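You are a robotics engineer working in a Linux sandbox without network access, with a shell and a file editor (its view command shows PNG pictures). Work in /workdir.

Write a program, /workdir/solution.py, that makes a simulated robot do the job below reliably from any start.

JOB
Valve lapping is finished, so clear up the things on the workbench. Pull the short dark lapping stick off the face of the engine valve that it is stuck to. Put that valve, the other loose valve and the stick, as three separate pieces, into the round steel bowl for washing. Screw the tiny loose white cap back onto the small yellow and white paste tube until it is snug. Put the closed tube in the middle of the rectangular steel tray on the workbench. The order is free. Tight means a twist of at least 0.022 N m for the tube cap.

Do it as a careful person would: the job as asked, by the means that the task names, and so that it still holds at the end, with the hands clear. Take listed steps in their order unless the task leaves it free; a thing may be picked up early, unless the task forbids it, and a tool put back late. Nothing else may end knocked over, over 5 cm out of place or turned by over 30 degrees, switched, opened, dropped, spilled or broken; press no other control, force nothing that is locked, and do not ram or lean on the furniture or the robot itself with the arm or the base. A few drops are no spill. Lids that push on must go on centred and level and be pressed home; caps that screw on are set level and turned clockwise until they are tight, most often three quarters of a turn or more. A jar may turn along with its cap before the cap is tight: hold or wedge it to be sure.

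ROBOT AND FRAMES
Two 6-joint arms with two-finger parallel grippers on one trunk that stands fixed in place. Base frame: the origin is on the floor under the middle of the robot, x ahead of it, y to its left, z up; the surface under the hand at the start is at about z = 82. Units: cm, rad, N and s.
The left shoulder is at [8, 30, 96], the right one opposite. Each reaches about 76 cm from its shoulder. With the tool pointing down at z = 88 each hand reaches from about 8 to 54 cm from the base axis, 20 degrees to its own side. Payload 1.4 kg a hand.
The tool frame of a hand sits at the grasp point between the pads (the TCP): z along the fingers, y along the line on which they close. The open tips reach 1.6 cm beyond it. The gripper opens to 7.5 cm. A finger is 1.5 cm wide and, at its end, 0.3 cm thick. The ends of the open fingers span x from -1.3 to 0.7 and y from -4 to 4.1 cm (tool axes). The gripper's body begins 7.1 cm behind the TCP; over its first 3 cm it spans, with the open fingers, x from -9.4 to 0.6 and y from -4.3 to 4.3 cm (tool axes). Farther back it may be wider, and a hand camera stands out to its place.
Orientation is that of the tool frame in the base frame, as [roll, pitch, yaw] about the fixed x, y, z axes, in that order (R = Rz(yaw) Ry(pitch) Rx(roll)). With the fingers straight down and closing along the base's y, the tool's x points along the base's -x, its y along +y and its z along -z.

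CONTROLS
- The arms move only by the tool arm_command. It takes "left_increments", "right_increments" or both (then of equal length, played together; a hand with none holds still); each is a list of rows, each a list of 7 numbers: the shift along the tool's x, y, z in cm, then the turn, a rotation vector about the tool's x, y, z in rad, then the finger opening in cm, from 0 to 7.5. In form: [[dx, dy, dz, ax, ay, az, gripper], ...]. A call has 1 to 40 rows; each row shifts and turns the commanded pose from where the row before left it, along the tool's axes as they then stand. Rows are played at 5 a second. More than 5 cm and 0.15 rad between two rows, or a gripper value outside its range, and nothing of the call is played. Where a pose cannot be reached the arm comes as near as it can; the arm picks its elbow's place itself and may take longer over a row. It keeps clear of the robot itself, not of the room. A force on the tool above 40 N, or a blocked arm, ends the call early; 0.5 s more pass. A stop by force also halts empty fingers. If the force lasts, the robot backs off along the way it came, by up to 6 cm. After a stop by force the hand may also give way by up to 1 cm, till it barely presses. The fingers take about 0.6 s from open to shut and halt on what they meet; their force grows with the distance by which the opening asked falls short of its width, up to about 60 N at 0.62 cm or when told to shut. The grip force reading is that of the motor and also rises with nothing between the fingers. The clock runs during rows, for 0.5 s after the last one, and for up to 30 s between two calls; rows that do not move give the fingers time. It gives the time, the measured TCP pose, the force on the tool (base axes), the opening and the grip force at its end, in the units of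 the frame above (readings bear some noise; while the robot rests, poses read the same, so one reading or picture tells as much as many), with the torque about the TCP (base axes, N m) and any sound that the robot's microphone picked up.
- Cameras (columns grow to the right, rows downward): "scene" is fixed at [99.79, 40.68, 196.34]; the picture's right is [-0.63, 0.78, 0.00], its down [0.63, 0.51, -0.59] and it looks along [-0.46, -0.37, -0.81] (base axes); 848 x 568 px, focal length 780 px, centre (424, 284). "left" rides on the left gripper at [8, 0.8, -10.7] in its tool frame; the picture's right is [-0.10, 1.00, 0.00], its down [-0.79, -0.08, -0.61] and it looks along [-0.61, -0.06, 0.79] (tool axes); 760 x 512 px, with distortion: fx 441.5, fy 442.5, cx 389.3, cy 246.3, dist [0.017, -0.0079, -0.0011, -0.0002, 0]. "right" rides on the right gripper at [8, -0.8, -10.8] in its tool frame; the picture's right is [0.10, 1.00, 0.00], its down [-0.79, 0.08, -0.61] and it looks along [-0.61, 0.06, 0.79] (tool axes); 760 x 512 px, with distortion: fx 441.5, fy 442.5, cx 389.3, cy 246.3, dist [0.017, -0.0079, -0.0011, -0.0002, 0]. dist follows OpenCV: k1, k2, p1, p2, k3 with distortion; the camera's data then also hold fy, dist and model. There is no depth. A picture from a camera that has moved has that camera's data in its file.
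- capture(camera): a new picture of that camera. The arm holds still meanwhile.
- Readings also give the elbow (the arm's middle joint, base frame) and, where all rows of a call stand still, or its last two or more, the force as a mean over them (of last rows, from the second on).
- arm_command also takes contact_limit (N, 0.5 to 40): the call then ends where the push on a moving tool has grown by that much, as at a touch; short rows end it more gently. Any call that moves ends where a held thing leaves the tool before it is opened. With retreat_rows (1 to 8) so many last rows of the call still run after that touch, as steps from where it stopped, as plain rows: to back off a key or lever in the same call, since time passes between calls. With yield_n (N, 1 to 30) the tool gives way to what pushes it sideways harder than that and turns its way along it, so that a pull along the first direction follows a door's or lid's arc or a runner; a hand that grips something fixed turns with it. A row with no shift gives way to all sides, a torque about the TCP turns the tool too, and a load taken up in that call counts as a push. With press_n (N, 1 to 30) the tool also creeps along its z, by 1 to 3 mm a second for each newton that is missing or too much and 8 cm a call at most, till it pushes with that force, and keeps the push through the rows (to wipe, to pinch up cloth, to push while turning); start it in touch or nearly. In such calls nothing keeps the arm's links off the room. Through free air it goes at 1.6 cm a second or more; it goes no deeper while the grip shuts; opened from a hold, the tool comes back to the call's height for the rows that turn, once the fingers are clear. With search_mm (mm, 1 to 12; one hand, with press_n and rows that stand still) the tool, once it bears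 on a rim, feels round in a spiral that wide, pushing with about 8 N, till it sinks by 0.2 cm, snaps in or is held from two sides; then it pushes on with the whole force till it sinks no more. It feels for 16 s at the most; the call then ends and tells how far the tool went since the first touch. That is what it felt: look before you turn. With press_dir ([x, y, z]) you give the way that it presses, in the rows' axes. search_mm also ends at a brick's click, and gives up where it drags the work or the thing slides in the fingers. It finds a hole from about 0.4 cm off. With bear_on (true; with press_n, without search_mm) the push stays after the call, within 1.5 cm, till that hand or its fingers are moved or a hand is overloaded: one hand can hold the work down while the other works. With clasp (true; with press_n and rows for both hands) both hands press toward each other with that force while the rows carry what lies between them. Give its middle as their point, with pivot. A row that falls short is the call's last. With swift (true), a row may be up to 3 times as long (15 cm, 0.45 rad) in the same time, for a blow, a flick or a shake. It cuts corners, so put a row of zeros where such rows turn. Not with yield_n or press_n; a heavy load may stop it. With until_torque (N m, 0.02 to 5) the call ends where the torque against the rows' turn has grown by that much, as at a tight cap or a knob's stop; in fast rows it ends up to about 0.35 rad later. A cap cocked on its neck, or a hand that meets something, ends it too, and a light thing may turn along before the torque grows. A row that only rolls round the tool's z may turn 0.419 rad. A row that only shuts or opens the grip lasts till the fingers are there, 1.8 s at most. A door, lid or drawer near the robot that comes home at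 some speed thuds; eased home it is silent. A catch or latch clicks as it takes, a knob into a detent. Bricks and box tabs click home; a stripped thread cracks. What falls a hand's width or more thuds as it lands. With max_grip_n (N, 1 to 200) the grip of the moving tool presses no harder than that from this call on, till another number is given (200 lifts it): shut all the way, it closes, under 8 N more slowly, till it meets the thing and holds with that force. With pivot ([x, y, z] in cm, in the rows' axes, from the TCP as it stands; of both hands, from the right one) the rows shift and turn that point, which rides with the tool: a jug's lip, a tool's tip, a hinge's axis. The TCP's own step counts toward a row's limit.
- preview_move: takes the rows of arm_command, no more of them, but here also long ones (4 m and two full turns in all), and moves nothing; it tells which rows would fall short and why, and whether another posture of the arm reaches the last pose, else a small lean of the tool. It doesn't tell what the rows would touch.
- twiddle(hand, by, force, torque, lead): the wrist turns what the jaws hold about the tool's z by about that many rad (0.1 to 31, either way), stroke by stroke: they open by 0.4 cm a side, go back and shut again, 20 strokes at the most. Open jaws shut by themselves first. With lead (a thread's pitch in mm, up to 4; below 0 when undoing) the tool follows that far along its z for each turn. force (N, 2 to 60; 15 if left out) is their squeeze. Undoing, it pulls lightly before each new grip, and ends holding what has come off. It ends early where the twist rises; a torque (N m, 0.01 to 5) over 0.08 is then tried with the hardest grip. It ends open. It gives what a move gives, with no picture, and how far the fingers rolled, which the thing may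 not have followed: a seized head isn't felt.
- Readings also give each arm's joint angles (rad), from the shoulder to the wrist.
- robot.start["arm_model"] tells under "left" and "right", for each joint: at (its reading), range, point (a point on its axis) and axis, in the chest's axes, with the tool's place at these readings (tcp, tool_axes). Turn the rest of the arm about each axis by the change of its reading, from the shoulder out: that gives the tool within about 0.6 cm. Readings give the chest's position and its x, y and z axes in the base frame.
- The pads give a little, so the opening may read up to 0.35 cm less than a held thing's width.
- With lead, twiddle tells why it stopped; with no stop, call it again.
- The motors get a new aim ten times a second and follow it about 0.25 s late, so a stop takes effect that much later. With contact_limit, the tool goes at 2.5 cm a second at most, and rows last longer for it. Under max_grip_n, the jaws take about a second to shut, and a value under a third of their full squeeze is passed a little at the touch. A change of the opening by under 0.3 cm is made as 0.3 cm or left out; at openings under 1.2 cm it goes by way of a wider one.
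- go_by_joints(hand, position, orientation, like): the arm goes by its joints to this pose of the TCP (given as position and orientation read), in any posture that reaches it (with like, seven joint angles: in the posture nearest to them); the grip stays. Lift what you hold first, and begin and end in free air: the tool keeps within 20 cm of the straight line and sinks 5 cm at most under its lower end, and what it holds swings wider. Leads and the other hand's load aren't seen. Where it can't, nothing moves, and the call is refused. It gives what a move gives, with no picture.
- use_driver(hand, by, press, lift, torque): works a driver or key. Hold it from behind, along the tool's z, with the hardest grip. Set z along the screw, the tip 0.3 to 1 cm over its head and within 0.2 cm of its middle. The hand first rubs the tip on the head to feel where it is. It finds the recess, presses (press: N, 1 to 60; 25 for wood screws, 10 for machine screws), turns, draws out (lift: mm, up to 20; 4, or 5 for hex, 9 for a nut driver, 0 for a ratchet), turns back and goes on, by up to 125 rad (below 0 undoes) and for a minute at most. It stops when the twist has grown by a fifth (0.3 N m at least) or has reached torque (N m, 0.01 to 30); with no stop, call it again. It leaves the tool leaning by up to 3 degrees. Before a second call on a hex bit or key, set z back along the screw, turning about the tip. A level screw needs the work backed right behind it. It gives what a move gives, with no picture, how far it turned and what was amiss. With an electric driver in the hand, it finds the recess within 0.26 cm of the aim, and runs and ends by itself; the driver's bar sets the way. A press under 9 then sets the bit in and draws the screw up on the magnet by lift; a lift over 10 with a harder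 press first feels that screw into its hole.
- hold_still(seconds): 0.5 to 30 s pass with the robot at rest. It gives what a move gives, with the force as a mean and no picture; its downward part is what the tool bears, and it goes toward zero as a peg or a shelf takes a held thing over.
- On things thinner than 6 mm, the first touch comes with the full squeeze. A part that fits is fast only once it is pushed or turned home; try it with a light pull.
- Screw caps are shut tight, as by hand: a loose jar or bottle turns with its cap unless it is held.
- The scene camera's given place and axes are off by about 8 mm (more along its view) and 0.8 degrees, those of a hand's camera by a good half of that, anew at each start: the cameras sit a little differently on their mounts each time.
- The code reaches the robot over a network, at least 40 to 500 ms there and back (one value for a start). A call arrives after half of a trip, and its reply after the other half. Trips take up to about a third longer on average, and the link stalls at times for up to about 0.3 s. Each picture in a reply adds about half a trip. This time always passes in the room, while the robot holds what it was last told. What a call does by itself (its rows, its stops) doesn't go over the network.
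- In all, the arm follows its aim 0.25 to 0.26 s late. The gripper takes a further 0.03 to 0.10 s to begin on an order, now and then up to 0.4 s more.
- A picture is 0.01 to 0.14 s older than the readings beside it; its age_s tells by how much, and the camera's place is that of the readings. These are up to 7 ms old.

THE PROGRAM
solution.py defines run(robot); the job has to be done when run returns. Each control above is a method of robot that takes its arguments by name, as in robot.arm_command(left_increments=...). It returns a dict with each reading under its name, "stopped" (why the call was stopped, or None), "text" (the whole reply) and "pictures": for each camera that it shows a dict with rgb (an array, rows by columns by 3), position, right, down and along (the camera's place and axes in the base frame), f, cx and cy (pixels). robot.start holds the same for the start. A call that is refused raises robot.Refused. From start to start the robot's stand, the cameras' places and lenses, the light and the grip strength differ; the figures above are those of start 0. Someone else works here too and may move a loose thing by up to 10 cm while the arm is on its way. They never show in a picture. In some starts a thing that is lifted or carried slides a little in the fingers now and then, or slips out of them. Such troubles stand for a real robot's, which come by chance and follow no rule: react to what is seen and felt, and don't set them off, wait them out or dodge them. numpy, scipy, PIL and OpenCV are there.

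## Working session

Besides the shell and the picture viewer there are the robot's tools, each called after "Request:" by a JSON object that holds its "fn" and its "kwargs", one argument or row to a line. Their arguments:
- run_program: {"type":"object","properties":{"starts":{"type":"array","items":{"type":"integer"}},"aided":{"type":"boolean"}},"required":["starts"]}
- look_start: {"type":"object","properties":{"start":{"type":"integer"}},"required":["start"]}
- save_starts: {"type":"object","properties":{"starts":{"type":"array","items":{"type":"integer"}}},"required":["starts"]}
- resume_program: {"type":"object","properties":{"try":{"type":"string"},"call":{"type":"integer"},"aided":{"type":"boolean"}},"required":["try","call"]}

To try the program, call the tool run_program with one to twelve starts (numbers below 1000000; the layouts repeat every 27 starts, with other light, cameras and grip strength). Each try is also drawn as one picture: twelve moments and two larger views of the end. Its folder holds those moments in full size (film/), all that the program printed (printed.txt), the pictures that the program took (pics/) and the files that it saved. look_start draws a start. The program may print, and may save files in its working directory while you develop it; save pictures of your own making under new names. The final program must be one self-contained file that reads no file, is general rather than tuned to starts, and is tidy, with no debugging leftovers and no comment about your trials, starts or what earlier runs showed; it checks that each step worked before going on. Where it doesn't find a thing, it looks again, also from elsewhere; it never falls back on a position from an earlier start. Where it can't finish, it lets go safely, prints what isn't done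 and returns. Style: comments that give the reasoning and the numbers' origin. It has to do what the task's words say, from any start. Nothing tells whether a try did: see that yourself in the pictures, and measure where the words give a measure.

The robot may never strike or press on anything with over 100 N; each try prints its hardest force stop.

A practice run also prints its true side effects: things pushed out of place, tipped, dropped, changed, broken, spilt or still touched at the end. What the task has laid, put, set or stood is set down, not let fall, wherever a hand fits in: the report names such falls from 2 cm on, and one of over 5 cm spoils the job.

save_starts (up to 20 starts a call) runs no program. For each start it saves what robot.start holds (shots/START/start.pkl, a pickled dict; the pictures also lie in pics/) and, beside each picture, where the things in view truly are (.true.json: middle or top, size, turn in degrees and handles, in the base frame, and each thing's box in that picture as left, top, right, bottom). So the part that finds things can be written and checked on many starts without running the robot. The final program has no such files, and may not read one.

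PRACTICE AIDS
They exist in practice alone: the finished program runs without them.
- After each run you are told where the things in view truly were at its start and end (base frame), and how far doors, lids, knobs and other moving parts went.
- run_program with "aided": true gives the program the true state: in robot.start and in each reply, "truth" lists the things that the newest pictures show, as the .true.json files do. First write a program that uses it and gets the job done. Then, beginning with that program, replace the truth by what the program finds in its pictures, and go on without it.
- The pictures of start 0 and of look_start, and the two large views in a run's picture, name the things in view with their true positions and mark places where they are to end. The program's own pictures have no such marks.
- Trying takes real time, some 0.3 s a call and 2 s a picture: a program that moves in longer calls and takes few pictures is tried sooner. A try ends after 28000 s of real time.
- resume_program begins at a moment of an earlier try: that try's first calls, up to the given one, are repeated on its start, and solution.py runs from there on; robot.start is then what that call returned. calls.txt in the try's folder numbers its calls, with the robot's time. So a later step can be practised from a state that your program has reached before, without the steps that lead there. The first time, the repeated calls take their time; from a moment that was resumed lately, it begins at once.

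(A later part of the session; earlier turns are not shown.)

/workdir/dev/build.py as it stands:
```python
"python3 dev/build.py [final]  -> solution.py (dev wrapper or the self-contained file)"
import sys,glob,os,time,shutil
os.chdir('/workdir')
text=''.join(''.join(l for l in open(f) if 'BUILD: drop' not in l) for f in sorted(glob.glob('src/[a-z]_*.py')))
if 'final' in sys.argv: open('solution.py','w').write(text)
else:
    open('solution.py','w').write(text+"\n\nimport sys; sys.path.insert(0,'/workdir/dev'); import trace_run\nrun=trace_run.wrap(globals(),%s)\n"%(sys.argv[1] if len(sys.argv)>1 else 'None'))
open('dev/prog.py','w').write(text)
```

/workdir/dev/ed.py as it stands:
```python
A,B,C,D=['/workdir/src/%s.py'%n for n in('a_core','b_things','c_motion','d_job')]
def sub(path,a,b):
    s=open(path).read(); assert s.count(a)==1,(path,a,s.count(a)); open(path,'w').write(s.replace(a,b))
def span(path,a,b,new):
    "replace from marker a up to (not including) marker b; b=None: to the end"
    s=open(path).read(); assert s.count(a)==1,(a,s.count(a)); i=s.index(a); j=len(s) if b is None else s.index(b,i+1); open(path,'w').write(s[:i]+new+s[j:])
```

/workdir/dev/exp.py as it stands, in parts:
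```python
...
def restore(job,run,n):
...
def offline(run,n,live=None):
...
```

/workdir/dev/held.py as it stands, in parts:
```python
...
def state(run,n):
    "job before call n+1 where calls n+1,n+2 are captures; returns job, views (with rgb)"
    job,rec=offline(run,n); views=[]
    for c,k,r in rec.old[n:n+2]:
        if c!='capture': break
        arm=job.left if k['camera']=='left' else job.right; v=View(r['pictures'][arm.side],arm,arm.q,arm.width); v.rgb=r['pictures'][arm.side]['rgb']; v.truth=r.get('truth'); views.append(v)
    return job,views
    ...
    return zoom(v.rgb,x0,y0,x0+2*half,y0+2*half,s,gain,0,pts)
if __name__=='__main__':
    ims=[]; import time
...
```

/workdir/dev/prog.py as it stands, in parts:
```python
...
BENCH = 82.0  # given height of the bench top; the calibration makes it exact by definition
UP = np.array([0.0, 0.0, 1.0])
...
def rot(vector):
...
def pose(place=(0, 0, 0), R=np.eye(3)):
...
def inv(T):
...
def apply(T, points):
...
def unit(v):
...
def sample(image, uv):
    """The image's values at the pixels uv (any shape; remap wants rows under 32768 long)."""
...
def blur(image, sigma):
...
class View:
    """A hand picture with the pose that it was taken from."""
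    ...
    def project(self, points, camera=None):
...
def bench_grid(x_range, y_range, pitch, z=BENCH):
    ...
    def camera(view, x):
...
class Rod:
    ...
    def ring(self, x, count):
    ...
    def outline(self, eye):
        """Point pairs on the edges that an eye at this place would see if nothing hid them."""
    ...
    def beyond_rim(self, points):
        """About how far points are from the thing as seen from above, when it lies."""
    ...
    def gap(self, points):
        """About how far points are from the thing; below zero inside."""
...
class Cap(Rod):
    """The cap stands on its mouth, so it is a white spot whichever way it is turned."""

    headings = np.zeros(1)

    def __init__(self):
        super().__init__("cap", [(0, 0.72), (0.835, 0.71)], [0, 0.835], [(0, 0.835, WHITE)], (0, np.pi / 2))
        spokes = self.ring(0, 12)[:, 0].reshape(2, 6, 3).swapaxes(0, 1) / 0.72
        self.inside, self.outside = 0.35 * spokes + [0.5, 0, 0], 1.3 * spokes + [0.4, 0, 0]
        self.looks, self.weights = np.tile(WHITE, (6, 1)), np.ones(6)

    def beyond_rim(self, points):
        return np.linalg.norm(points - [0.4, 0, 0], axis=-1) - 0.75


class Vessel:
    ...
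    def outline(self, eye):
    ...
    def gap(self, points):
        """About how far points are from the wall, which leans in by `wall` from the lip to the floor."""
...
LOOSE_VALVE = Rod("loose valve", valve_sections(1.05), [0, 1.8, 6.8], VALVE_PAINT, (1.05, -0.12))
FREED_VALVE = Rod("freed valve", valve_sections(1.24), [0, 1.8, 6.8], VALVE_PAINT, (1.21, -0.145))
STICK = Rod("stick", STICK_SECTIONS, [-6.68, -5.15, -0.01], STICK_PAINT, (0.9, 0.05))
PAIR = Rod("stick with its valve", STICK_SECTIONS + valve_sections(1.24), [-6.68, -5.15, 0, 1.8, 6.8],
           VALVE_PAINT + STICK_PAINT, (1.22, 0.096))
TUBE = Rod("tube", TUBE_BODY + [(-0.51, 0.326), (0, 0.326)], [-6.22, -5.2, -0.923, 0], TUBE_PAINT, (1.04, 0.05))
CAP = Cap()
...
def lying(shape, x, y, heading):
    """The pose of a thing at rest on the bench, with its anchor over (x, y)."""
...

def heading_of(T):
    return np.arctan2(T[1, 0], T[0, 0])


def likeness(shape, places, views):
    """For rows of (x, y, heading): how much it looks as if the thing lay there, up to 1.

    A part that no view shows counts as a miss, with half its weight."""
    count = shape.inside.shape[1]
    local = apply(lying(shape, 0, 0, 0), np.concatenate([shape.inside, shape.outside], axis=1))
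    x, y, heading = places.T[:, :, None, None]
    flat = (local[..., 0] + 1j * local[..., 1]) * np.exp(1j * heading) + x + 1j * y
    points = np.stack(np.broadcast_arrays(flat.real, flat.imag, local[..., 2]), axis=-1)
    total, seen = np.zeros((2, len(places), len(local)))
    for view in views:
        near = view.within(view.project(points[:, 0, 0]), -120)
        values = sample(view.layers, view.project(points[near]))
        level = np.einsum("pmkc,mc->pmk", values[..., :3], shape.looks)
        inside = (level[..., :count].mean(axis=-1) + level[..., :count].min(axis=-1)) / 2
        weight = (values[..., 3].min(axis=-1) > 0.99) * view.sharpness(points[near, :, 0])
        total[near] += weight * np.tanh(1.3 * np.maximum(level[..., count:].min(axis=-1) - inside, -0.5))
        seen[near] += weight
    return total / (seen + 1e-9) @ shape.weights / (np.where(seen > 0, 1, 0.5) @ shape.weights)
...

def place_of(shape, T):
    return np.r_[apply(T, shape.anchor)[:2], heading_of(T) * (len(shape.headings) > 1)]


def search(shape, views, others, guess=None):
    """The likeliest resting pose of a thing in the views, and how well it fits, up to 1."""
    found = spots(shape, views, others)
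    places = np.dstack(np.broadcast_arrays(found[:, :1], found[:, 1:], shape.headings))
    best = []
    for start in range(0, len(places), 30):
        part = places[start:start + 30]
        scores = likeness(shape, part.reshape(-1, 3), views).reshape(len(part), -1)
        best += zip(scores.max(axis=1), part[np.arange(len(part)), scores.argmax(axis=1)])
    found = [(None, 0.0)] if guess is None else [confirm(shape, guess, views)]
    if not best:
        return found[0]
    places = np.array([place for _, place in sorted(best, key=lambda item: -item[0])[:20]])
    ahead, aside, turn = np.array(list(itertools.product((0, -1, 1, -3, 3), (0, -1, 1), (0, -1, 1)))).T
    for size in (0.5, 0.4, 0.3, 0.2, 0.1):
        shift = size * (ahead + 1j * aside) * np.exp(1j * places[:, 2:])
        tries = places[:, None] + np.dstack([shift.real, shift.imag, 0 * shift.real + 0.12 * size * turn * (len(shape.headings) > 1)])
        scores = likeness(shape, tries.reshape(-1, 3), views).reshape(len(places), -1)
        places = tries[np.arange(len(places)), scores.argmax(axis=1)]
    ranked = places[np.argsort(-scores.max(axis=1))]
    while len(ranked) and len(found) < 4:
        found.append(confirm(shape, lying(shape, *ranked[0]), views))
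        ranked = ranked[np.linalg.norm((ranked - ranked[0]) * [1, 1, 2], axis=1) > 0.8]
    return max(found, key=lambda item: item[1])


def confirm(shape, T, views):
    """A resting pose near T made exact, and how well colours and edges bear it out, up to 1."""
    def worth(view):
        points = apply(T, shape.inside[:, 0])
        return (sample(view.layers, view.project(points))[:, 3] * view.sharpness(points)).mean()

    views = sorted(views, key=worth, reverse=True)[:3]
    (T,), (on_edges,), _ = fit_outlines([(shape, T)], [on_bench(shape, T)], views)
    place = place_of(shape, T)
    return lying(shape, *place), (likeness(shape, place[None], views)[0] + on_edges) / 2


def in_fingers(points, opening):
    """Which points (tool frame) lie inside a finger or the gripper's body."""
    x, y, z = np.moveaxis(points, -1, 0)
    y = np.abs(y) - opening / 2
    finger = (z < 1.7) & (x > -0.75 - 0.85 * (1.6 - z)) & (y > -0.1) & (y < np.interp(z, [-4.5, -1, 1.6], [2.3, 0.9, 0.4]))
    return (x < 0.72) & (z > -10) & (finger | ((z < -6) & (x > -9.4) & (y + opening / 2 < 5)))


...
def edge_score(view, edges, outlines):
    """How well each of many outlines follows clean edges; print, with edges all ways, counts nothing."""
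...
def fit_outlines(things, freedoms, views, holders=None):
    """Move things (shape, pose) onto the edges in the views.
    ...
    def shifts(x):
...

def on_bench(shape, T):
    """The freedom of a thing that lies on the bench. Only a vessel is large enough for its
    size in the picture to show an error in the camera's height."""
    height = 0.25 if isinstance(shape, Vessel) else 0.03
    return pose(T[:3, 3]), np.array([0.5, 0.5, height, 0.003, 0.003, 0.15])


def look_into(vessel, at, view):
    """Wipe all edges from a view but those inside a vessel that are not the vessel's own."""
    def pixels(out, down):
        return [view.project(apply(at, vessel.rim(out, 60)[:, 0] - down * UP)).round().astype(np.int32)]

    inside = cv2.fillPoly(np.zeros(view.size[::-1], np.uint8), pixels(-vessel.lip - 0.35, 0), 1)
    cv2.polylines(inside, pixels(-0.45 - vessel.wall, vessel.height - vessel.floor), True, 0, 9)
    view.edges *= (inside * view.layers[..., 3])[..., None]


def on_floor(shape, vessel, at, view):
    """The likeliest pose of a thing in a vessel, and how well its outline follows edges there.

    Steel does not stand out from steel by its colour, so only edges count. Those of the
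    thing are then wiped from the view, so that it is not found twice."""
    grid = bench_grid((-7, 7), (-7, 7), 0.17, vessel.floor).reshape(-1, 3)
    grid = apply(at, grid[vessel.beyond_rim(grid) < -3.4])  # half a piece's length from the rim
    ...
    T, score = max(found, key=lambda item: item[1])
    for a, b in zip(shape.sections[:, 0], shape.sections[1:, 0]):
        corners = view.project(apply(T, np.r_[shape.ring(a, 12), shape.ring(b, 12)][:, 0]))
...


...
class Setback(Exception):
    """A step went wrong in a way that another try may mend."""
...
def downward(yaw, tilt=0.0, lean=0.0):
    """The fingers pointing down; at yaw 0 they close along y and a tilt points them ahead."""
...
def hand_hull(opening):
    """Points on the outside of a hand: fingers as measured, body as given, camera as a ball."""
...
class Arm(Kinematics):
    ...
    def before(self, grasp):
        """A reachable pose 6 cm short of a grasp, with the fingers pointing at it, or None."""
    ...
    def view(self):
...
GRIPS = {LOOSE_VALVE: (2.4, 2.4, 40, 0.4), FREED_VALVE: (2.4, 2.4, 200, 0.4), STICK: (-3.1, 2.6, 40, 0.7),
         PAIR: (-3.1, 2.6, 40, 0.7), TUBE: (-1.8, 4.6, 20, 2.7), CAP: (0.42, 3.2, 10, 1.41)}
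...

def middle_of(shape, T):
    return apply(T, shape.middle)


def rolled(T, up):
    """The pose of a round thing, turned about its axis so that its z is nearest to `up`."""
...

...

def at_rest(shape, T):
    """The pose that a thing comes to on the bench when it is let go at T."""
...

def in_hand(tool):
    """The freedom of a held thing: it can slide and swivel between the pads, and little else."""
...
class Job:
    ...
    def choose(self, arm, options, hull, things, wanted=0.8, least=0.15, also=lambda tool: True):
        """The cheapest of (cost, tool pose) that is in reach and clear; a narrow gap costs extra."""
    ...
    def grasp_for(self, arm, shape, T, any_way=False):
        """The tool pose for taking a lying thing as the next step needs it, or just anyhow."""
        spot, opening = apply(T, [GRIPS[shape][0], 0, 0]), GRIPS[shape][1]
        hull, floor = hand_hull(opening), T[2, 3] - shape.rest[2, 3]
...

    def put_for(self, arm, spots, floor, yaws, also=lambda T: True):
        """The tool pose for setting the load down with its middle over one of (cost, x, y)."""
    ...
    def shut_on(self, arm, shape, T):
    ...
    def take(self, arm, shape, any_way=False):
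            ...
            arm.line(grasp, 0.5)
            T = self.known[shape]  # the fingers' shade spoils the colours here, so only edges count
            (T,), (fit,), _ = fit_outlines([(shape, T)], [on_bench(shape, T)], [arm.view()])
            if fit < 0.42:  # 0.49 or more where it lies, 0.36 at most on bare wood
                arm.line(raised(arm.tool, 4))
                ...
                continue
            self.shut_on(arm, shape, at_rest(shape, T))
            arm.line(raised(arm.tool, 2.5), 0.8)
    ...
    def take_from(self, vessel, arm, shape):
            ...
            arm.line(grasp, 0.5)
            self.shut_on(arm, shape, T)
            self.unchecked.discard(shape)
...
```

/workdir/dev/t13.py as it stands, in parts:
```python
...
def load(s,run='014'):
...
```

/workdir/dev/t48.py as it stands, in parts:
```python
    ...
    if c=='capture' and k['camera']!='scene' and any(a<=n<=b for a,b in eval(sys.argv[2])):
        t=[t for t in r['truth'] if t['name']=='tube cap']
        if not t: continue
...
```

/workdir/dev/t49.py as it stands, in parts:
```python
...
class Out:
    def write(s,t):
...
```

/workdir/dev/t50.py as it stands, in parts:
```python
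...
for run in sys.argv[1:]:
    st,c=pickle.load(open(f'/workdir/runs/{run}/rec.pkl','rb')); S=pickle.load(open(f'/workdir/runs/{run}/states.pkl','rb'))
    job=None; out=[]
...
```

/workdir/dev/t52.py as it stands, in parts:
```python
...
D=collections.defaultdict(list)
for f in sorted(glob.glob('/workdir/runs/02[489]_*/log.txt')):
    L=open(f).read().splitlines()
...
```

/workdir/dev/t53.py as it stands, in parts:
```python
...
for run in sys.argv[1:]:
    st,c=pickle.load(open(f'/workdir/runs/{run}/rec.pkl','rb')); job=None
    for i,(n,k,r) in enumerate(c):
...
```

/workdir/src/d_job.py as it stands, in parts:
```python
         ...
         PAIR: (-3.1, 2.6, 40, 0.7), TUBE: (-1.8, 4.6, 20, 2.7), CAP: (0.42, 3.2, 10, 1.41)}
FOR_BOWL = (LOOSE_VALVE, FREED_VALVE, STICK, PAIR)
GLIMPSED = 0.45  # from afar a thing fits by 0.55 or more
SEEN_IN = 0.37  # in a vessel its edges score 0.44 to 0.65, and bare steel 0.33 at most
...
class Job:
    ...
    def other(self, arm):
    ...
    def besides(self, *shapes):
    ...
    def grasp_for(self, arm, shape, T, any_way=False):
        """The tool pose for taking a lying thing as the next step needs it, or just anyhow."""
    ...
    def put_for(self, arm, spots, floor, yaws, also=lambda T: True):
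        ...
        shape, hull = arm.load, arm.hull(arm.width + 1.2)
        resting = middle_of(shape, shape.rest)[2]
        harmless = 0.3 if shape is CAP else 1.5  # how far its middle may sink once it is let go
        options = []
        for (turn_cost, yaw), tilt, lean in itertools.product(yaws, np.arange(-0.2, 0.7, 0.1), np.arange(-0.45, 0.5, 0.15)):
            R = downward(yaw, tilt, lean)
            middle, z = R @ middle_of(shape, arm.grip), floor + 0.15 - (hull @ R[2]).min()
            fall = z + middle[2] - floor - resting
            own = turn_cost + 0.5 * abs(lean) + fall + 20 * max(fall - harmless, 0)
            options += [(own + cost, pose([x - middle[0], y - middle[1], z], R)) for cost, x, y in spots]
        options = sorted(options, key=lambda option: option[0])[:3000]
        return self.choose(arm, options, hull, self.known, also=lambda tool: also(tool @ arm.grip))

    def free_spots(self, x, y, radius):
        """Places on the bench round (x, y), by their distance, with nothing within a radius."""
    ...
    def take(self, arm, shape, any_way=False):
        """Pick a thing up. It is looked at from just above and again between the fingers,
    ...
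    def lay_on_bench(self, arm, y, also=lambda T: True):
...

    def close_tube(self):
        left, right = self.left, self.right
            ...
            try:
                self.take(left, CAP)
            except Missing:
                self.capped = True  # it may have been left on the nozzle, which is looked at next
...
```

View /workdir/dev/o.png

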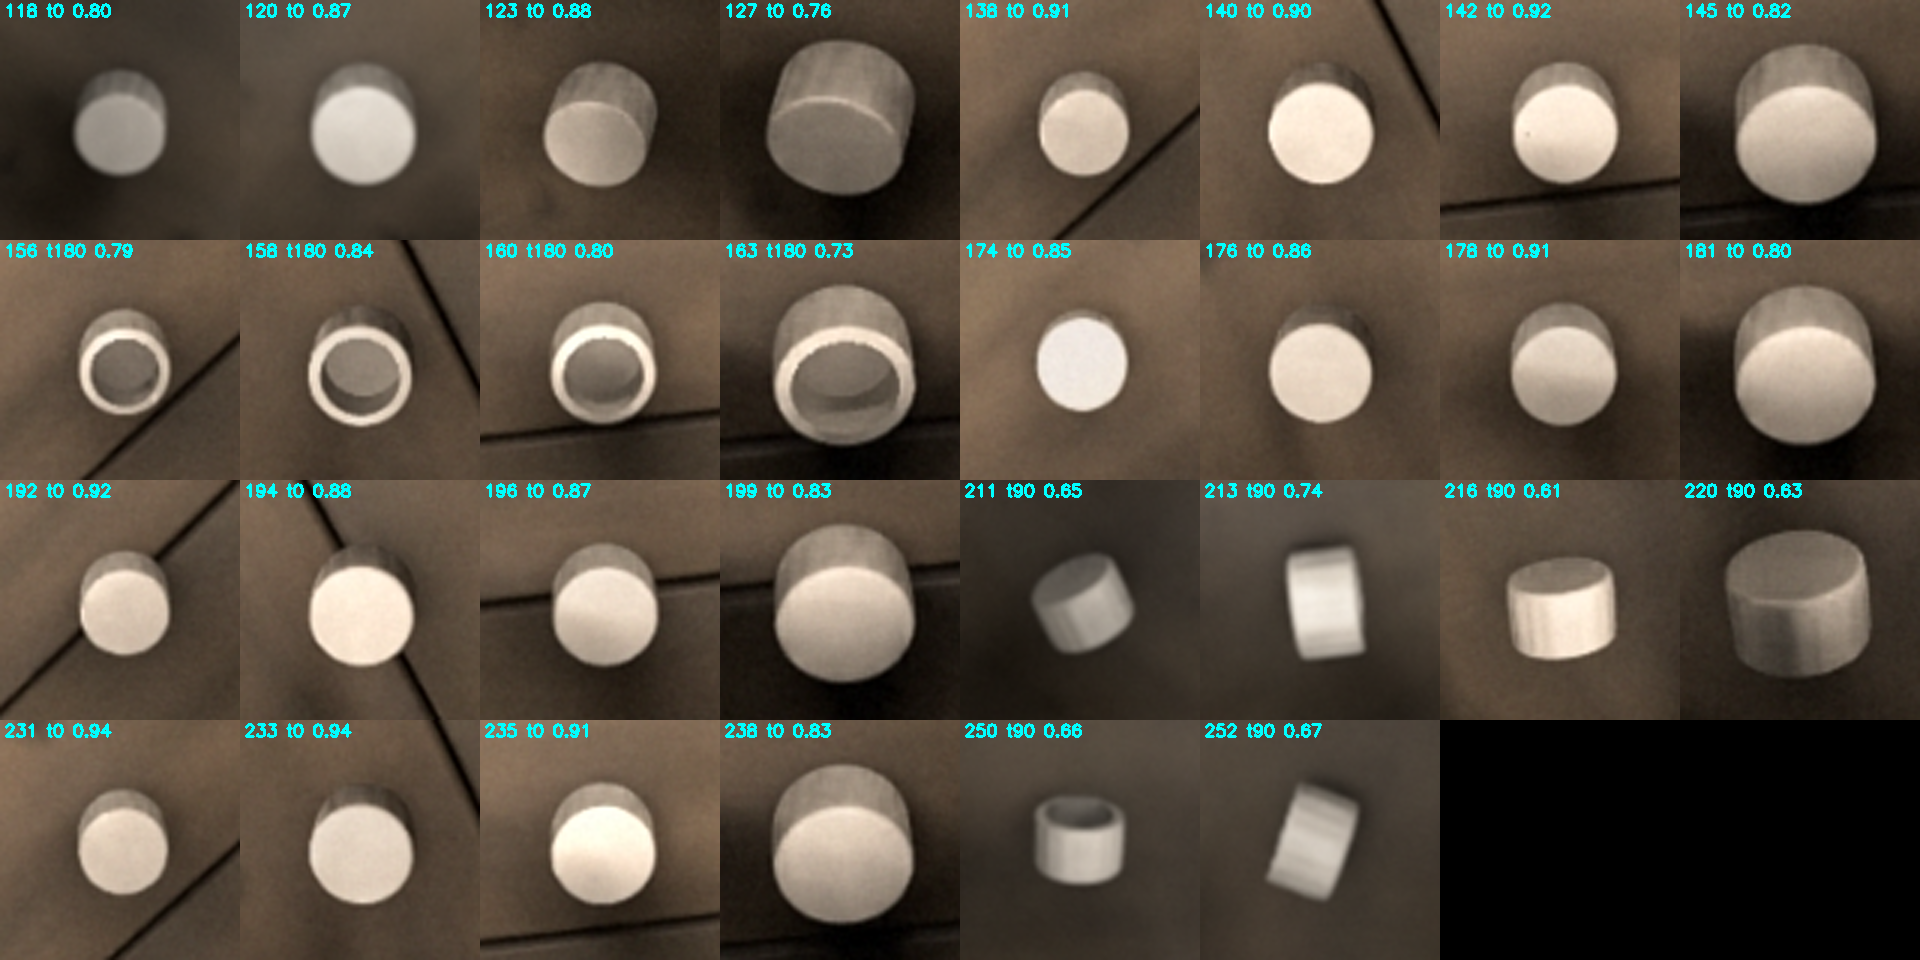

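```bash
cd /workdir; cat > dev/t54.py <<'E'
"cap attitude scores"
import sys,glob,os; sys.path.insert(0,'/workdir/dev')
from held import *
def cap_at(spot,heading,rise):
    return pose([*spot[:2],BENCH+(0.42 if rise else 0.72)],rot(heading*UP)@rot([0,-rise,0]))@pose(-CAP.middle)
def scores(T,view,sigma=1.2):
    edges=blur(view.edges,sigma); shifts=bench_grid((-.45,.46),(-.45,.46),.075,0).reshape(-1,1,1,3); out=[]
    for heading,rise in [(0,np.pi/2),(0,-np.pi/2)]+[(h,0) for h in np.radians(np.arange(0,360,12))]:
        P=cap_at(apply(T,CAP.middle),heading,rise); eye=apply(inv(P),view.camera[:3,3])
        pairs=CAP.outline(eye); pairs=pairs[CAP.gap(pairs[:,0]+.1*unit(eye))>-.03]
        s=edge_score(view,edges,apply(P,pairs)+shifts); k=s.argmax()
        bore=edge_score(view,edges,apply(P,CAP.ring(0,24)*.56/.72)+shifts[k:k+1])[0]
        out.append((s[k],bore,-unit(eye)[0],heading,rise))
    return np.array(out)
def report(tag,v,T,tilt):
    o=scores(T,v); k=2+o[2:,0].argmax(); k2=2+(k-2+15)%30; kf=k if o[k,2]>0 else k2
    print(tag,'tilt',tilt,'dist %.0f'%np.linalg.norm(v.camera[:3,3]-T[:3,3]),'stand %.2f lie %.2f | bore up %.2f | lie bore %.2f facing %.2f'%(o[0,0],o[k,0],o[1,1],o[kf,1],o[kf,2]))
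if __name__=='__main__':
  run='027_start15'; s,calls=pickle.load(open(f'runs/{run}/rec.pkl','rb')); job,_=offline(run,110)
  for n,(c,k,r) in enumerate(calls,1):
    if c=='capture' and k['camera']!='scene' and n>109:
        t=[t for t in r['truth'] if t['name']=='tube cap']
        if not t: continue
        restore(job,run,n-1); job.link.reply=[x for a,b,x in calls[:n] if a!='capture'][-1]; arm=job.left if k['camera']=='left' else job.right
        v=View(r['pictures'][arm.side],arm,arm.q,arm.width); T,f=search(CAP,[v],job.besides(CAP),job.known.get(CAP)); report(n,v,T,t[0]['tilt'])
  for run in [os.path.basename(p) for p in sorted(glob.glob('runs/02[489]_*'))]:
    if not os.path.exists(f'runs/{run}/states.pkl'): continue
    import re; n=[int(l.split()[0]) for l in open(f'runs/{run}/log.txt') if 'search cap' in l][1]
    job,V=state(run,n-1); T,f=search(CAP,V[:1],job.besides(CAP),job.known.get(CAP)); report(run,V[0],T,0)
E
python3 dev/t54.py
```

```text
118 tilt 0 dist 23 stand 0.78 lie 0.53 | bore up 0.48 | lie bore 0.19 facing 0.48
120 tilt 0 dist 20 stand 0.77 lie 0.52 | bore up 0.41 | lie bore 0.33 facing 0.39
123 tilt 0 dist 20 stand 0.77 lie 0.60 | bore up 0.26 | lie bore 0.13 facing 0.64
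127 tilt 0 dist 15 stand 0.79 lie 0.69 | bore up 0.30 | lie bore 0.16 facing 0.73
138 tilt 0 dist 23 stand 0.78 lie 0.52 | bore up 0.47 | lie bore 0.37 facing 0.36
140 tilt 0 dist 20 stand 0.71 lie 0.50 | bore up 0.43 | lie bore 0.31 facing 0.34
142 tilt 0 dist 20 stand 0.79 lie 0.52 | bore up 0.30 | lie bore 0.34 facing 0.39
145 tilt 0 dist 14 stand 0.80 lie 0.57 | bore up 0.12 | lie bore 0.15 facing 0.53
156 tilt 180 dist 23 stand 0.79 lie 0.49 | bore up 0.83 | lie bore 0.31 facing 0.36
158 tilt 180 dist 20 stand 0.73 lie 0.49 | bore up 0.83 | lie bore 0.26 facing 0.36
160 tilt 180 dist 20 stand 0.79 lie 0.53 | bore up 0.78 | lie bore 0.40 facing 0.39
163 tilt 180 dist 15 stand 0.79 lie 0.56 | bore up 0.68 | lie bore 0.18 facing 0.53
174 tilt 0 dist 23 stand 0.86 lie 0.27 | bore up 0.52 | lie bore 0.64 facing 0.00
176 tilt 0 dist 20 stand 0.72 lie 0.51 | bore up 0.43 | lie bore 0.34 facing 0.37
178 tilt 0 dist 20 stand 0.79 lie 0.57 | bore up 0.23 | lie bore 0.46 facing 0.39
181 tilt 0 dist 15 stand 0.81 lie 0.58 | bore up 0.13 | lie bore 0.15 facing 0.53
192 tilt 0 dist 23 stand 0.78 lie 0.52 | bore up 0.48 | lie bore 0.33 facing 0.37
194 tilt 0 dist 20 stand 0.70 lie 0.50 | bore up 0.41 | lie bore 0.37 facing 0.36
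196 tilt 0 dist 20 stand 0.79 lie 0.54 | bore up 0.27 | lie bore 0.43 facing 0.40
199 tilt 0 dist 15 stand 0.80 lie 0.56 | bore up 0.16 | lie bore 0.19 facing 0.54
211 tilt 90 dist 23 stand 0.57 lie 0.71 | bore up 0.33 | lie bore 0.63 facing 0.43
213 tilt 90 dist 20 stand 0.51 lie 0.65 | bore up 0.53 | lie bore 0.74 facing 0.03
216 tilt 90 dist 20 stand 0.53 lie 0.72 | bore up 0.34 | lie bore 0.64 facing 0.35
220 tilt 90 dist 15 stand 0.54 lie 0.70 | bore up 0.00 | lie bore 0.50 facing 0.54
231 tilt 0 dist 23 stand 0.78 lie 0.52 | bore up 0.49 | lie bore 0.33 facing 0.36
233 tilt 0 dist 20 stand 0.71 lie 0.51 | bore up 0.42 | lie bore 0.33 facing 0.36
235 tilt 0 dist 20 stand 0.79 lie 0.58 | bore up 0.23 | lie bore 0.47 facing 0.39
238 tilt 0 dist 15 stand 0.82 lie 0.60 | bore up 0.14 | lie bore 0.05 facing 0.53
250 tilt 90 dist 23 stand 0.59 lie 0.72 | bore up 0.57 | lie bore 0.61 facing 0.40
252 tilt 90 dist 20 stand 0.48 lie 0.67 | bore up 0.39 | lie bore 0.81 facing -0.01
024_start1 tilt 0 dist 21 stand 0.78 lie 0.50 | bore up 0.42 | lie bore 0.04 facing 0.50
024_start12 tilt 0 dist 20 stand 0.78 lie 0.55 | bore up 0.32 | lie bore 0.38 facing 0.37
024_start13 tilt 0 dist 21 stand 0.78 lie 0.49 | bore up 0.35 | lie bore 0.33 facing 0.39
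024_start14 tilt 0 dist 20 stand 0.77 lie 0.49 | bore up 0.27 | lie bore 0.10 facing 0.49
024_start15 tilt 0 dist 20 stand 0.77 lie 0.49 | bore up 0.31 | lie bore 0.22 facing 0.34
024_start16 tilt 0 dist 20 stand 0.72 lie 0.52 | bore up 0.37 | lie bore 0.35 facing 0.38
028_start17 tilt 0 dist 20 stand 0.76 lie 0.53 | bore up 0.29 | lie bore 0.11 facing 0.50
028_start19 tilt 0 dist 21 stand 0.77 lie 0.54 | bore up 0.43 | lie bore 0.13 facing 0.51
028_start20 tilt 0 dist 20 stand 0.79 lie 0.51 | bore up 0.27 | lie bore 0.19 facing 0.48
028_start21 tilt 0 dist 20 stand 0.73 lie 0.51 | bore up 0.41 | lie bore 0.32 facing 0.39
028_start24 tilt 0 dist 21 stand 0.77 lie 0.54 | bore up 0.36 | lie bore 0.10 facing 0.51
028_start25 tilt 0 dist 21 stand 0.76 lie 0.50 | bore up 0.42 | lie bore 0.33 facing 0.42
028_start26 tilt 0 dist 20 stand 0.77 lie 0.51 | bore up 0.35 | lie bore 0.09 facing 0.48
028_start27 tilt 0 dist 21 stand 0.78 lie 0.49 | bore up 0.44 | lie bore 0.29 facing 0.37
028_start28 tilt 0 dist 21 stand 0.77 lie 0.47 | bore up 0.43 | lie bore 0.16 facing 0.48
029_start18 tilt 0 dist 20 stand 0.80 lie 0.51 | bore up 0.34 | lie bore 0.32 facing 0.39
029_start22 tilt 0 dist 20 stand 0.77 lie 0.55 | bore up 0.28 | lie bore 0.46 facing 0.39
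029_start23 tilt 0 dist 20 stand 0.78 lie 0.50 | bore up 0.40 | lie bore 0.32 facing 0.39
029_start27 tilt 0 dist 21 stand 0.77 lie 0.50 | bore up 0.44 | lie bore 0.28 facing 0.38
029_start29 tilt 0 dist 21 stand 0.78 lie 0.55 | bore up 0.31 | lie bore 0.42 facing 0.37
029_start30 tilt 0 dist 20 stand 0.77 lie 0.50 | bore up 0.24 | lie bore 0.37 facing 0.38
029_start31 tilt 0 dist 20 stand 0.77 lie 0.50 | bore up 0.40 | lie bore 0.31 facing 0.43
029_start32 tilt 0 dist 20 stand 0.78 lie 0.51 | bore up 0.29 | lie bore 0.20 facing 0.46
```

```bash
cd /workdir; python3 - <<'E'
import re
s=open('dev/t54.py').read()
s=s.replace("bore=edge_score(view,edges,apply(P,CAP.ring(0,24)*.56/.72)+shifts[k:k+1])[0]","rim,inner=(sample(view.layers,view.project(apply(P,CAP.ring(0,24)[:,0]*r/.72)+shifts[k,0]))[:,1] for r in (.62,.35)); bore=np.median(rim-inner)")
open('dev/t54.py','w').write(s)
E
python3 dev/t54.py | awk '{print $1,$3,$13,$17,$19}' | paste - - - 
```

```text
118 0 -0.01 -0.10 0.48	120 0 -0.02 -0.05 0.39	123 0 0.04 -0.08 0.64
127 0 -0.01 -0.15 0.73	138 0 0.00 -0.17 0.36	140 0 -0.00 -0.06 0.34
142 0 -0.01 -0.06 0.39	145 0 -0.03 -0.19 0.53	156 180 0.62 -0.32 0.36
158 180 0.51 0.10 0.36	160 180 0.57 -0.23 0.39	163 180 0.59 -0.22 0.53
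174 0 -0.01 -0.31 0.00	176 0 -0.03 -0.34 0.37	178 0 -0.00 -0.07 0.39
181 0 -0.06 -0.09 0.53	192 0 -0.01 -0.23 0.37	194 0 -0.00 -0.12 0.36
196 0 -0.02 -0.06 0.40	199 0 -0.04 -0.10 0.54	211 90 -0.15 -0.04 0.43
213 90 -0.40 -0.11 0.03	216 90 -0.24 0.05 0.35	220 90 -0.05 0.02 0.54
231 0 -0.00 -0.18 0.36	233 0 -0.01 -0.35 0.36	235 0 -0.00 -0.06 0.39
238 0 -0.03 -0.07 0.53	250 90 -0.35 0.29 0.40	252 90 -0.25 -0.09 -0.01
024_start1 0 0.01 -0.10 0.50	024_start12 0 -0.01 -0.22 0.37	024_start13 0 -0.00 -0.22 0.39
024_start14 0 0.04 -0.11 0.49	024_start15 0 0.02 -0.01 0.34	024_start16 0 -0.01 -0.31 0.38
028_start17 0 0.03 -0.11 0.50	028_start19 0 0.04 -0.10 0.51	028_start20 0 -0.00 -0.17 0.48
028_start21 0 0.01 -0.27 0.39	028_start24 0 0.03 -0.10 0.51	028_start25 0 0.01 -0.21 0.42
028_start26 0 0.05 -0.11 0.48	028_start27 0 0.01 -0.03 0.37	028_start28 0 0.01 -0.14 0.48
029_start18 0 -0.00 -0.27 0.39	029_start22 0 0.00 -0.27 0.39	029_start23 0 -0.00 -0.08 0.39
029_start27 0 0.00 -0.03 0.38	029_start29 0 0.00 -0.29 0.37	029_start30 0 0.00 -0.20 0.38
029_start31 0 0.01 -0.38 0.43	029_start32 0 0.02 -0.15 0.46	
```

```bash
cd /workdir; cat > dev/e31.py <<'E'
import sys; sys.path.insert(0,'/workdir/dev')
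from ed import *
sub(B,'''    """The cap stands on its mouth, so it is a white spot whichever way it is turned."""''','''    """The cap is sought as a white spot, however it lies. Its axis runs from its mouth to its top."""''')
sub(B,'''def heading_of(T):
    return np.arctan2(T[1, 0], T[0, 0])
''','''def heading_of(T):
    return np.arctan2(T[1, 0], T[0, 0])


def middle_of(shape, T):
    return apply(T, shape.middle)


def place_of(shape, T):
    return np.r_[apply(T, shape.anchor)[:2], heading_of(T) * (len(shape.headings) > 1)]


def at_rest(shape, T):
    """The pose that a thing comes to on the bench when it is let go at T."""
    if shape is not CAP:
        return lying(shape, *place_of(shape, T))
    if abs(T[2, 0]) > 0.5:  # it is so squat that it falls onto a face from 60 degrees
        height, turn = 0.42, [0, -np.sign(T[2, 0]) * np.pi / 2, 0]
    else:
        height, turn = 0.72, heading_of(T) * UP
    return pose([*middle_of(CAP, T)[:2], BENCH + height], rot(turn)) @ pose(-CAP.middle)
''')
sub(B,'''def place_of(shape, T):
    return np.r_[apply(T, shape.anchor)[:2], heading_of(T) * (len(shape.headings) > 1)]


def search(''','''def search(''')
span(B,'''    (T,), (on_edges,), _ = fit_outlines([(shape, T)], [on_bench(shape, T)], views)''','''def in_fingers(''','''    if shape is CAP and views:
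        T = cap_attitude(middle_of(CAP, T), views[0])
    T, on_edges = fit_lying(shape, T, views)
    return T, (likeness(shape, place_of(shape, T)[None], views)[0] + on_edges) / 2


def cap_attitude(spot, view):
    """The pose of the cap near a spot; a fall may have left it on its side or mouth up."""
    edges, shifts = blur(view.edges, 1.2), bench_grid((-0.45, 0.46), (-0.45, 0.46), 0.075, 0).reshape(-1, 3)
    turns = [[0, -np.pi / 2, 0]] + [heading * UP for heading in np.radians(np.arange(0, 180, 12))]
    poses = [at_rest(CAP, pose(spot, rot(turn)) @ pose(-CAP.middle)) for turn in turns]
    T, _ = max((best_shift(CAP, T, shifts, view, edges, 1) for T in poses), key=lambda item: item[1])
    # Of the face that shows, a mouth's rim is lighter than its inside by 0.3 to 0.6, a top's by 0.05 at most.
    flip = pose(2 * CAP.middle, rot(np.pi * UP))
    if apply(inv(T), view.camera[:3, 3])[0] > 0:
        T = T @ flip
    rim, inside = (sample(view.layers, view.project(apply(T, share * CAP.ring(0, 24)[:, 0])))[:, 1]
                   for share in (0.86, 0.5))
    return at_rest(CAP, T if np.median(rim - inside) > 0.16 else T @ flip)


''')
span(B,'''def on_bench(shape, T):''','''def look_into(''','''def fit_lying(shape, T, views):
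    """Move a thing on the bench onto the edges in the views. Returns its pose and the share of
    its outline that fits. Only a vessel is large enough to show an error in the camera's height."""
    height = 0.25 if isinstance(shape, Vessel) else 0.03
    freedom = pose(T[:3, 3]), np.array([0.5, 0.5, height, 0.003, 0.003, 0.15])
    (T,), (fit,), _ = fit_outlines([(shape, T)], [freedom], views)
    return at_rest(shape, T), fit


def best_shift(shape, T, shifts, view, edges, stride):
    """The pose T, shifted to where the thing's outline follows the edges best, and its score there."""
    eye = apply(inv(T), view.camera[:3, 3])
    pairs = shape.outline(eye)[::stride]
    pairs = apply(T, pairs[shape.gap(pairs[:, 0] + 0.1 * unit(eye)) > -0.03])
    scores = edge_score(view, edges, pairs + shifts[:, None, None])
    return pose(shifts[scores.argmax()]) @ T, scores.max()


''')
span(B,'''    grid = bench_grid((-7, 7), (-7, 7), 0.17, vessel.floor)''','''    for a, b in zip(shape.sections''','''    grid = bench_grid((-7, 7), (-7, 7), 0.17, 0).reshape(-1, 3)
    shifts = grid[vessel.beyond_rim(grid) < -3.4] @ at[:3, :3].T  # half a piece's length from the rim
    edges, centred = blur(view.edges, 1.5), pose(-shape.middle * [1, 0, 0]) @ shape.rest
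    poses = [pose(at[:3, 3] + vessel.floor * UP, rot(heading * UP)) @ centred for heading in shape.headings]
    T, score = max((best_shift(shape, T, shifts, view, edges, 3) for T in poses), key=lambda item: item[1])
''')
span(D,'''def middle_of(shape, T):''','''def rolled(''','')
span(D,'''def at_rest(shape, T):''','''def in_hand(''','')
span(D,'''            T = self.known[shape]  # the fingers''','''            if fit < 0.42''','''            T, fit = fit_lying(shape, self.known[shape], [arm.view()])  # the fingers' shade spoils the colours
''')
sub(D,"self.shut_on(arm, shape, at_rest(shape, T))","self.shut_on(arm, shape, T)")
span(D,'''        spot, opening = apply(T, [GRIPS[shape][0], 0, 0]), GRIPS[shape][1]''','''    def put_for(''','''        along, opening, _, width = GRIPS[shape]
        spot, floor = apply(T, [along, 0, 0]), apply(T, shape.hull)[:, 2].min()
        if shape is CAP and abs(T[2, 0]) > 0.5:
            ahead = np.arctan2(*(spot - arm.points[0])[1::-1])
            yaws = [(0.1 * abs(yaw), ahead + yaw) for yaw in np.arange(-1.8, 1.81, 0.3)]
        else:  # for the other hand, the nozzle has to point to the camera's side and the stem away from it
            needed = {} if any_way else {TUBE: [np.pi], PAIR: [0]}
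            yaws = [(0, heading_of(T) + turn) for turn in needed.get(shape, [0, np.pi])]
        best, slants = 0, list(itertools.product((-0.2, 0, 0.18, 0.35, 0.5), (0, -0.15, 0.15)))
        if shape is CAP and T[2, 0] < 0.5:  # a fallen cap is taken tilted one way and set down tilted the other
            best, slants = None, list(itertools.product((-0.65, -0.35, 0, 0.35, 0.65), (0, -0.15, 0.15)))
        elif shape in (CAP, TUBE) and not any_way:
            slants = [(0, 0)]
        elif not any_way:  # the bowl is so far out that the hand gets there tilted
            best = 0.35
        options = []
        for (cost, yaw), (tilt, lean) in itertools.product(yaws, slants):
            R = downward(yaw, tilt, lean)
            aim = spot + 0.6 * R[2, 0] * R[:, 0]  # toward the lower corner of the fingertips
            lowest = (hand_hull(width if lean == 0 else opening) @ R[2]).min()
            depth = (floor + 0.18 - lowest - aim[2]) / -R[2, 2]  # the fingertips just clear what it lies on
            amiss = 4 * (1 + R[:, 2] @ T[:3, 0]) if best is None else abs(tilt - best)
            if depth < 1.42 + 0.4 * (best is None):
                options.append((cost + amiss + 3 * abs(lean), pose(aim - depth * R[:, 2], R)))
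        return self.choose(arm, options, hand_hull(opening), self.besides(shape),
                           also=lambda tool: arm.before(tool) is not None)

''')
E
python3 dev/e31.py; python3 dev/build.py; python3 - <<'E'
import sys; sys.path.insert(0,'/workdir/dev')
from prog import *
np.set_printoptions(precision=2,suppress=True)
for s in GRIPS: print(s.name, apply(s.rest,s.hull)[:,2].min())
R=downward(0,.65); print(R)
for shape,T in (('up',at_rest(CAP,pose([0,0,0],rot([0,1.57,0])))),('lying',at_rest(CAP,pose()))):
  for tilt in (-.65,-.35,0,.35,.65):
    R=downward(0,tilt); spot=apply(T,[.42,0,0])
    for k in (0,.6,1):
        aim=spot+k*R[2,0]*R[:,0]; lowest=(hand_hull(1.41)@R[2]).min(); depth=(82.18-lowest-aim[2])/-R[2,2]; tool=pose(aim-depth*R[:,2],R)
        line=apply(inv(tool)@T,np.c_[np.linspace(0,.835,85),np.zeros((85,2))]); on=(line[:,2]<1.55)&(line[:,0]<.6)&(line[:,0]>-.65-.83*(1.55-line[:,2]))
        print(shape,tilt,k,'depth %.2f contact %.2f'%(depth,on.sum()/100),end=' | ')
    print()
E
```

```text
loose valve -0.009208776667008367
freed valve -0.03721626344124318
stick -0.049312539067924654
stick with its valve -0.014290466942699087
tube -0.018891888523500322
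cap -4.4087284769304716e-17
[[-0.8   0.    0.61]
 [ 0.    1.    0.  ]
 [-0.61  0.   -0.8 ]]
up -0.65 0 depth 1.83 contact 0.07 | up -0.65 0.6 depth 1.56 contact 0.42 | up -0.65 1 depth 1.37 contact 0.58 | 
up -0.35 0 depth 1.60 contact 0.37 | up -0.35 0.6 depth 1.53 contact 0.45 | up -0.35 1 depth 1.48 contact 0.51 | 
up 0 0 depth 1.36 contact 0.62 | up 0 0.6 depth 1.36 contact 0.62 | up 0 1 depth 1.36 contact 0.62 | 
up 0.35 0 depth 1.58 contact 0.39 | up 0.35 0.6 depth 1.51 contact 0.47 | up 0.35 1 depth 1.46 contact 0.52 | 
up 0.65 0 depth 1.80 contact 0.12 | up 0.65 0.6 depth 1.52 contact 0.47 | up 0.65 1 depth 1.34 contact 0.42 | 
lying -0.65 0 depth 1.45 contact 0.58 | lying -0.65 0.6 depth 1.18 contact 0.85 | lying -0.65 1 depth 0.99 contact 0.85 | 
lying -0.35 0 depth 1.28 contact 0.85 | lying -0.35 0.6 depth 1.21 contact 0.85 | lying -0.35 1 depth 1.16 contact 0.85 | 
lying 0 0 depth 1.06 contact 0.85 | lying 0 0.6 depth 1.06 contact 0.85 | lying 0 1 depth 1.06 contact 0.85 | 
lying 0.35 0 depth 1.26 contact 0.85 | lying 0.35 0.6 depth 1.19 contact 0.84 | lying 0.35 1 depth 1.14 contact 0.70 | 
lying 0.65 0 depth 1.42 contact 0.65 | lying 0.65 0.6 depth 1.14 contact 0.72 | lying 0.65 1 depth 0.96 contact 0.42 | 
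```

```bash
cd /workdir; cat > dev/e32.py <<'E'
import sys; sys.path.insert(0,'/workdir/dev')
from ed import *
span(D,'''        along, opening, _, width = GRIPS[shape]''','''    def put_for(''','''        along, opening, _, width = GRIPS[shape]
        spot, floor = apply(T, [along, 0, 0]), apply(T, shape.hull)[:, 2].min()
        if abs(T[2, 0]) > 0.5:  # the cap on one of its faces
            ahead = np.arctan2(*(spot - arm.points[0])[1::-1])
            yaws = [(0.1 * abs(yaw), ahead + yaw) for yaw in np.arange(-1.8, 1.81, 0.3)]
        else:  # for the other hand, the nozzle has to point to the camera's side and the stem away from it
            needed = {} if any_way else {TUBE: [np.pi], PAIR: [0]}
            yaws = [(0, heading_of(T) + turn) for turn in needed.get(shape, [0, np.pi])]
        if not any_way and (shape is TUBE or T[2, 0] > 0.5):  # screwing needs tube and cap held straight
            tilts, leans = [0], [0]
        else:
            tilts, leans = (-0.65, -0.35, 0, 0.35, 0.65) if shape is CAP else (-0.2, 0, 0.18, 0.35, 0.5), (0, -0.15, 0.15)
        options = []
        for (cost, yaw), tilt, lean in itertools.product(yaws, tilts, leans):
            R = downward(yaw, tilt, lean)
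            if shape is CAP:  # its top toward the hand, as far as may be
                cost += 4 * (1 + R[:, 2] @ T[:3, 0])
            else:  # the bowl is so far out that the hand gets there tilted: take its pieces tilted, too
                cost += abs(tilt - 0.35 * (shape is not TUBE and not any_way))
            aim = spot + 0.6 * R[2, 0] * R[:, 0]  # toward the lower corner of the fingertips
            lowest = (hand_hull(width if lean == 0 else opening) @ R[2]).min()
            depth = (floor + 0.18 - lowest - aim[2]) / -R[2, 2]  # the fingertips just clear what it lies on
            if depth < (1.6 if shape is CAP else 1.42):  # they end at 1.6, and have to pass a stem's middle
                options.append((cost + 3 * abs(lean), pose(aim - depth * R[:, 2], R)))
        return self.choose(arm, options, hand_hull(opening), self.besides(shape),
                           also=lambda tool: arm.before(tool) is not None)

''')
sub(D,'''FOR_BOWL = (LOOSE_VALVE, FREED_VALVE, STICK, PAIR)
''','')
span(D,'''        resting = middle_of(shape, shape.rest)[2]''','''        options = sorted(options''','''        resting = middle_of(shape, shape.rest)[2]
        tilts, leans = np.arange(-0.7 if shape is CAP else -0.2, 0.71, 0.1), np.arange(-0.45, 0.5, 0.15)
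        options = []
        for (own, yaw), tilt, lean in itertools.product(yaws, tilts, leans):
            R = downward(yaw, tilt, lean)
            middle, z = R @ middle_of(shape, arm.grip), floor + 0.15 - (hull @ R[2]).min()
            fall = z + middle[2] - floor - resting  # how far its middle sinks once it is let go
            own += 0.5 * abs(lean) + fall + 20 * max(fall - 1.5, 0)
            if shape is CAP:  # as nearly upright as may be
                own -= 5 * R[2] @ arm.grip[:3, 0]
            options += [(own + cost, pose([x - middle[0], y - middle[1], z], R)) for cost, x, y in spots]
''')
sub(D,'''                self.take(left, CAP)
            except Missing:''','''                self.take_cap()
            except Missing:''')
sub(D,'''    def close_tube(self):''','''    def take_cap(self):
        """Take the cap with its mouth away from the hand. One that has fallen over is first
        righted by quarter turns: taken with the hand tilted one way, set down tilted the other."""
        for _ in range(6):
            self.take(self.left, CAP)
            if self.left.grip[2, 0] < -0.97:
                return
            self.lay_on_bench(self.left, 8)
        raise Setback("the cap does not stand up")

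    def close_tube(self):''')
E
python3 dev/e32.py; python3 dev/build.py
cat > dev/t55.py <<'E'
"plans for righting the cap at many places"
import sys,time; sys.path.insert(0,'/workdir/dev')
from held import *
job,rec=offline('029_start27',108); job.known.pop(CAP,None)
for a in job.arms: a.load=None
job.link.reply=dict(job.link.reply,left_width=1.41,right_width=1.41)
rng=np.random.default_rng(0)
for x,y in ((30,0),(36,5),(45,0),(50,-2),(40,25),(32,35),(45,-34),(35,-8)):
  for turn in ([0,1.57,0],[0,0,0],[0,0,1],[0,0,2],[0,0,3],[0,0,4.5]):
    T=at_rest(CAP,pose([x,y,0],rot(turn))); out=[]; t=time.time()
    for _ in range(5):
        for arm in job.arms:
            g=job.grasp_for(arm,CAP,T,False)
            if g is None: g=job.grasp_for(arm,CAP,T,True)
            if g is not None: break
        else: out.append('NONE'); break
        arm.load,arm.grip=CAP,inv(g)@T
        if arm.grip[2,0]<-.97 and arm is job.left: out.append('ok'); break
        yaws=[(0.05*abs(yaw),yaw) for yaw in np.arange(-3,3.1,.3)]
        p=job.put_for(arm,job.free_spots(39,8,6.5),BENCH,yaws); P=p@arm.grip
        out.append('%s %.0f>%.0f(%.2f)'%(arm.side[0],np.degrees(np.arccos(T[2,0])),np.degrees(np.arccos(min(1,P[2,0]))),apply(P,CAP.hull)[:,2].min()-82)); T=at_rest(CAP,P); arm.load=None
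    print(x,y,turn,out,'%.1fs'%(time.time()-t))
E
python3 dev/t55.py
```

```text
30 0 [0, 1.57, 0] ['l 180>103(0.15)', 'l 90>13(0.56)', 'ok'] 0.6s
30 0 [0, 0, 0] ['l 90>30(0.28)', 'ok'] 0.3s
30 0 [0, 0, 1] ['l 90>13(0.56)', 'ok'] 0.3s
30 0 [0, 0, 2] ['l 90>13(0.62)', 'ok'] 0.3s
30 0 [0, 0, 3] ['l 90>13(0.62)', 'ok'] 0.3s
30 0 [0, 0, 4.5] ['l 90>30(0.28)', 'ok'] 0.3s
36 5 [0, 1.57, 0] ['l 180>103(0.15)', 'l 90>13(0.56)', 'ok'] 0.6s
36 5 [0, 0, 0] ['l 90>30(0.28)', 'ok'] 0.3s
36 5 [0, 0, 1] ['l 90>13(0.56)', 'ok'] 0.3s
36 5 [0, 0, 2] ['l 90>13(0.62)', 'ok'] 0.3s
36 5 [0, 0, 3] ['l 90>13(0.62)', 'ok'] 0.3s
36 5 [0, 0, 4.5] ['l 90>14(0.33)', 'ok'] 0.3s
45 0 [0, 1.57, 0] ['l 180>103(0.15)', 'l 90>13(0.56)', 'ok'] 0.6s
45 0 [0, 0, 0] ['l 90>50(0.15)', 'ok'] 0.3s
45 0 [0, 0, 1] ['l 90>13(0.56)', 'ok'] 0.3s
45 0 [0, 0, 2] ['l 90>13(0.62)', 'ok'] 0.3s
45 0 [0, 0, 3] ['l 90>13(0.62)', 'ok'] 0.3s
45 0 [0, 0, 4.5] ['l 90>50(0.19)', 'ok'] 0.3s
50 -2 [0, 1.57, 0] ['l 180>103(0.15)', 'l 90>13(0.56)', 'ok'] 0.6s
50 -2 [0, 0, 0] ['l 90>70(0.15)', 'l 90>30(0.28)', 'ok'] 0.7s
50 -2 [0, 0, 1] ['l 90>30(0.15)', 'ok'] 0.3s
50 -2 [0, 0, 2] ['l 90>13(0.62)', 'ok'] 0.3s
50 -2 [0, 0, 3] ['l 90>13(0.62)', 'ok'] 0.3s
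50 -2 [0, 0, 4.5] ['l 90>50(0.15)', 'ok'] 0.3s
40 25 [0, 1.57, 0] ['l 180>103(0.15)', 'l 90>13(0.56)', 'ok'] 0.6s
40 25 [0, 0, 0] ['l 90>50(0.16)', 'ok'] 0.3s
40 25 [0, 0, 1] ['l 90>13(0.56)', 'ok'] 0.3s
40 25 [0, 0, 2] ['l 90>13(0.56)', 'ok'] 0.3s
40 25 [0, 0, 3] ['l 90>30(0.33)', 'ok'] 0.3s
40 25 [0, 0, 4.5] ['l 90>13(0.56)', 'ok'] 0.3s
32 35 [0, 1.57, 0] ['l 180>103(0.15)', 'l 90>30(0.28)', 'ok'] 0.6s
32 35 [0, 0, 0] ['l 90>13(0.56)', 'ok'] 0.3s
32 35 [0, 0, 1] ['l 90>13(0.56)', 'ok'] 0.3s
32 35 [0, 0, 2] ['l 90>13(0.56)', 'ok'] 0.3s
32 35 [0, 0, 3] ['l 90>30(0.33)', 'ok'] 0.3s
32 35 [0, 0, 4.5] ['l 90>13(0.56)', 'ok'] 0.3s
45 -34 [0, 1.57, 0] ['r 180>103(0.15)', 'l 90>13(0.62)', 'ok'] 1.3s
45 -34 [0, 0, 0] ['r 90>50(0.16)', 'ok'] 0.6s
45 -34 [0, 0, 1] ['r 90>30(0.28)', 'ok'] 0.6s
45 -34 [0, 0, 2] ['r 90>13(0.56)', 'ok'] 0.6s
45 -34 [0, 0, 3] ['r 90>13(0.62)', 'ok'] 0.6s
45 -34 [0, 0, 4.5] ['r 90>13(0.56)', 'ok'] 0.6s
35 -8 [0, 1.57, 0] ['l 180>103(0.15)', 'l 90>13(0.56)', 'ok'] 0.6s
35 -8 [0, 0, 0] ['l 90>50(0.16)', 'ok'] 0.3s
35 -8 [0, 0, 1] ['l 90>13(0.56)', 'ok'] 0.3s
35 -8 [0, 0, 2] ['l 90>13(0.62)', 'ok'] 0.3s
35 -8 [0, 0, 3] ['l 90>13(0.62)', 'ok'] 0.3s
35 -8 [0, 0, 4.5] ['l 90>50(0.16)', 'ok'] 0.3s
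```

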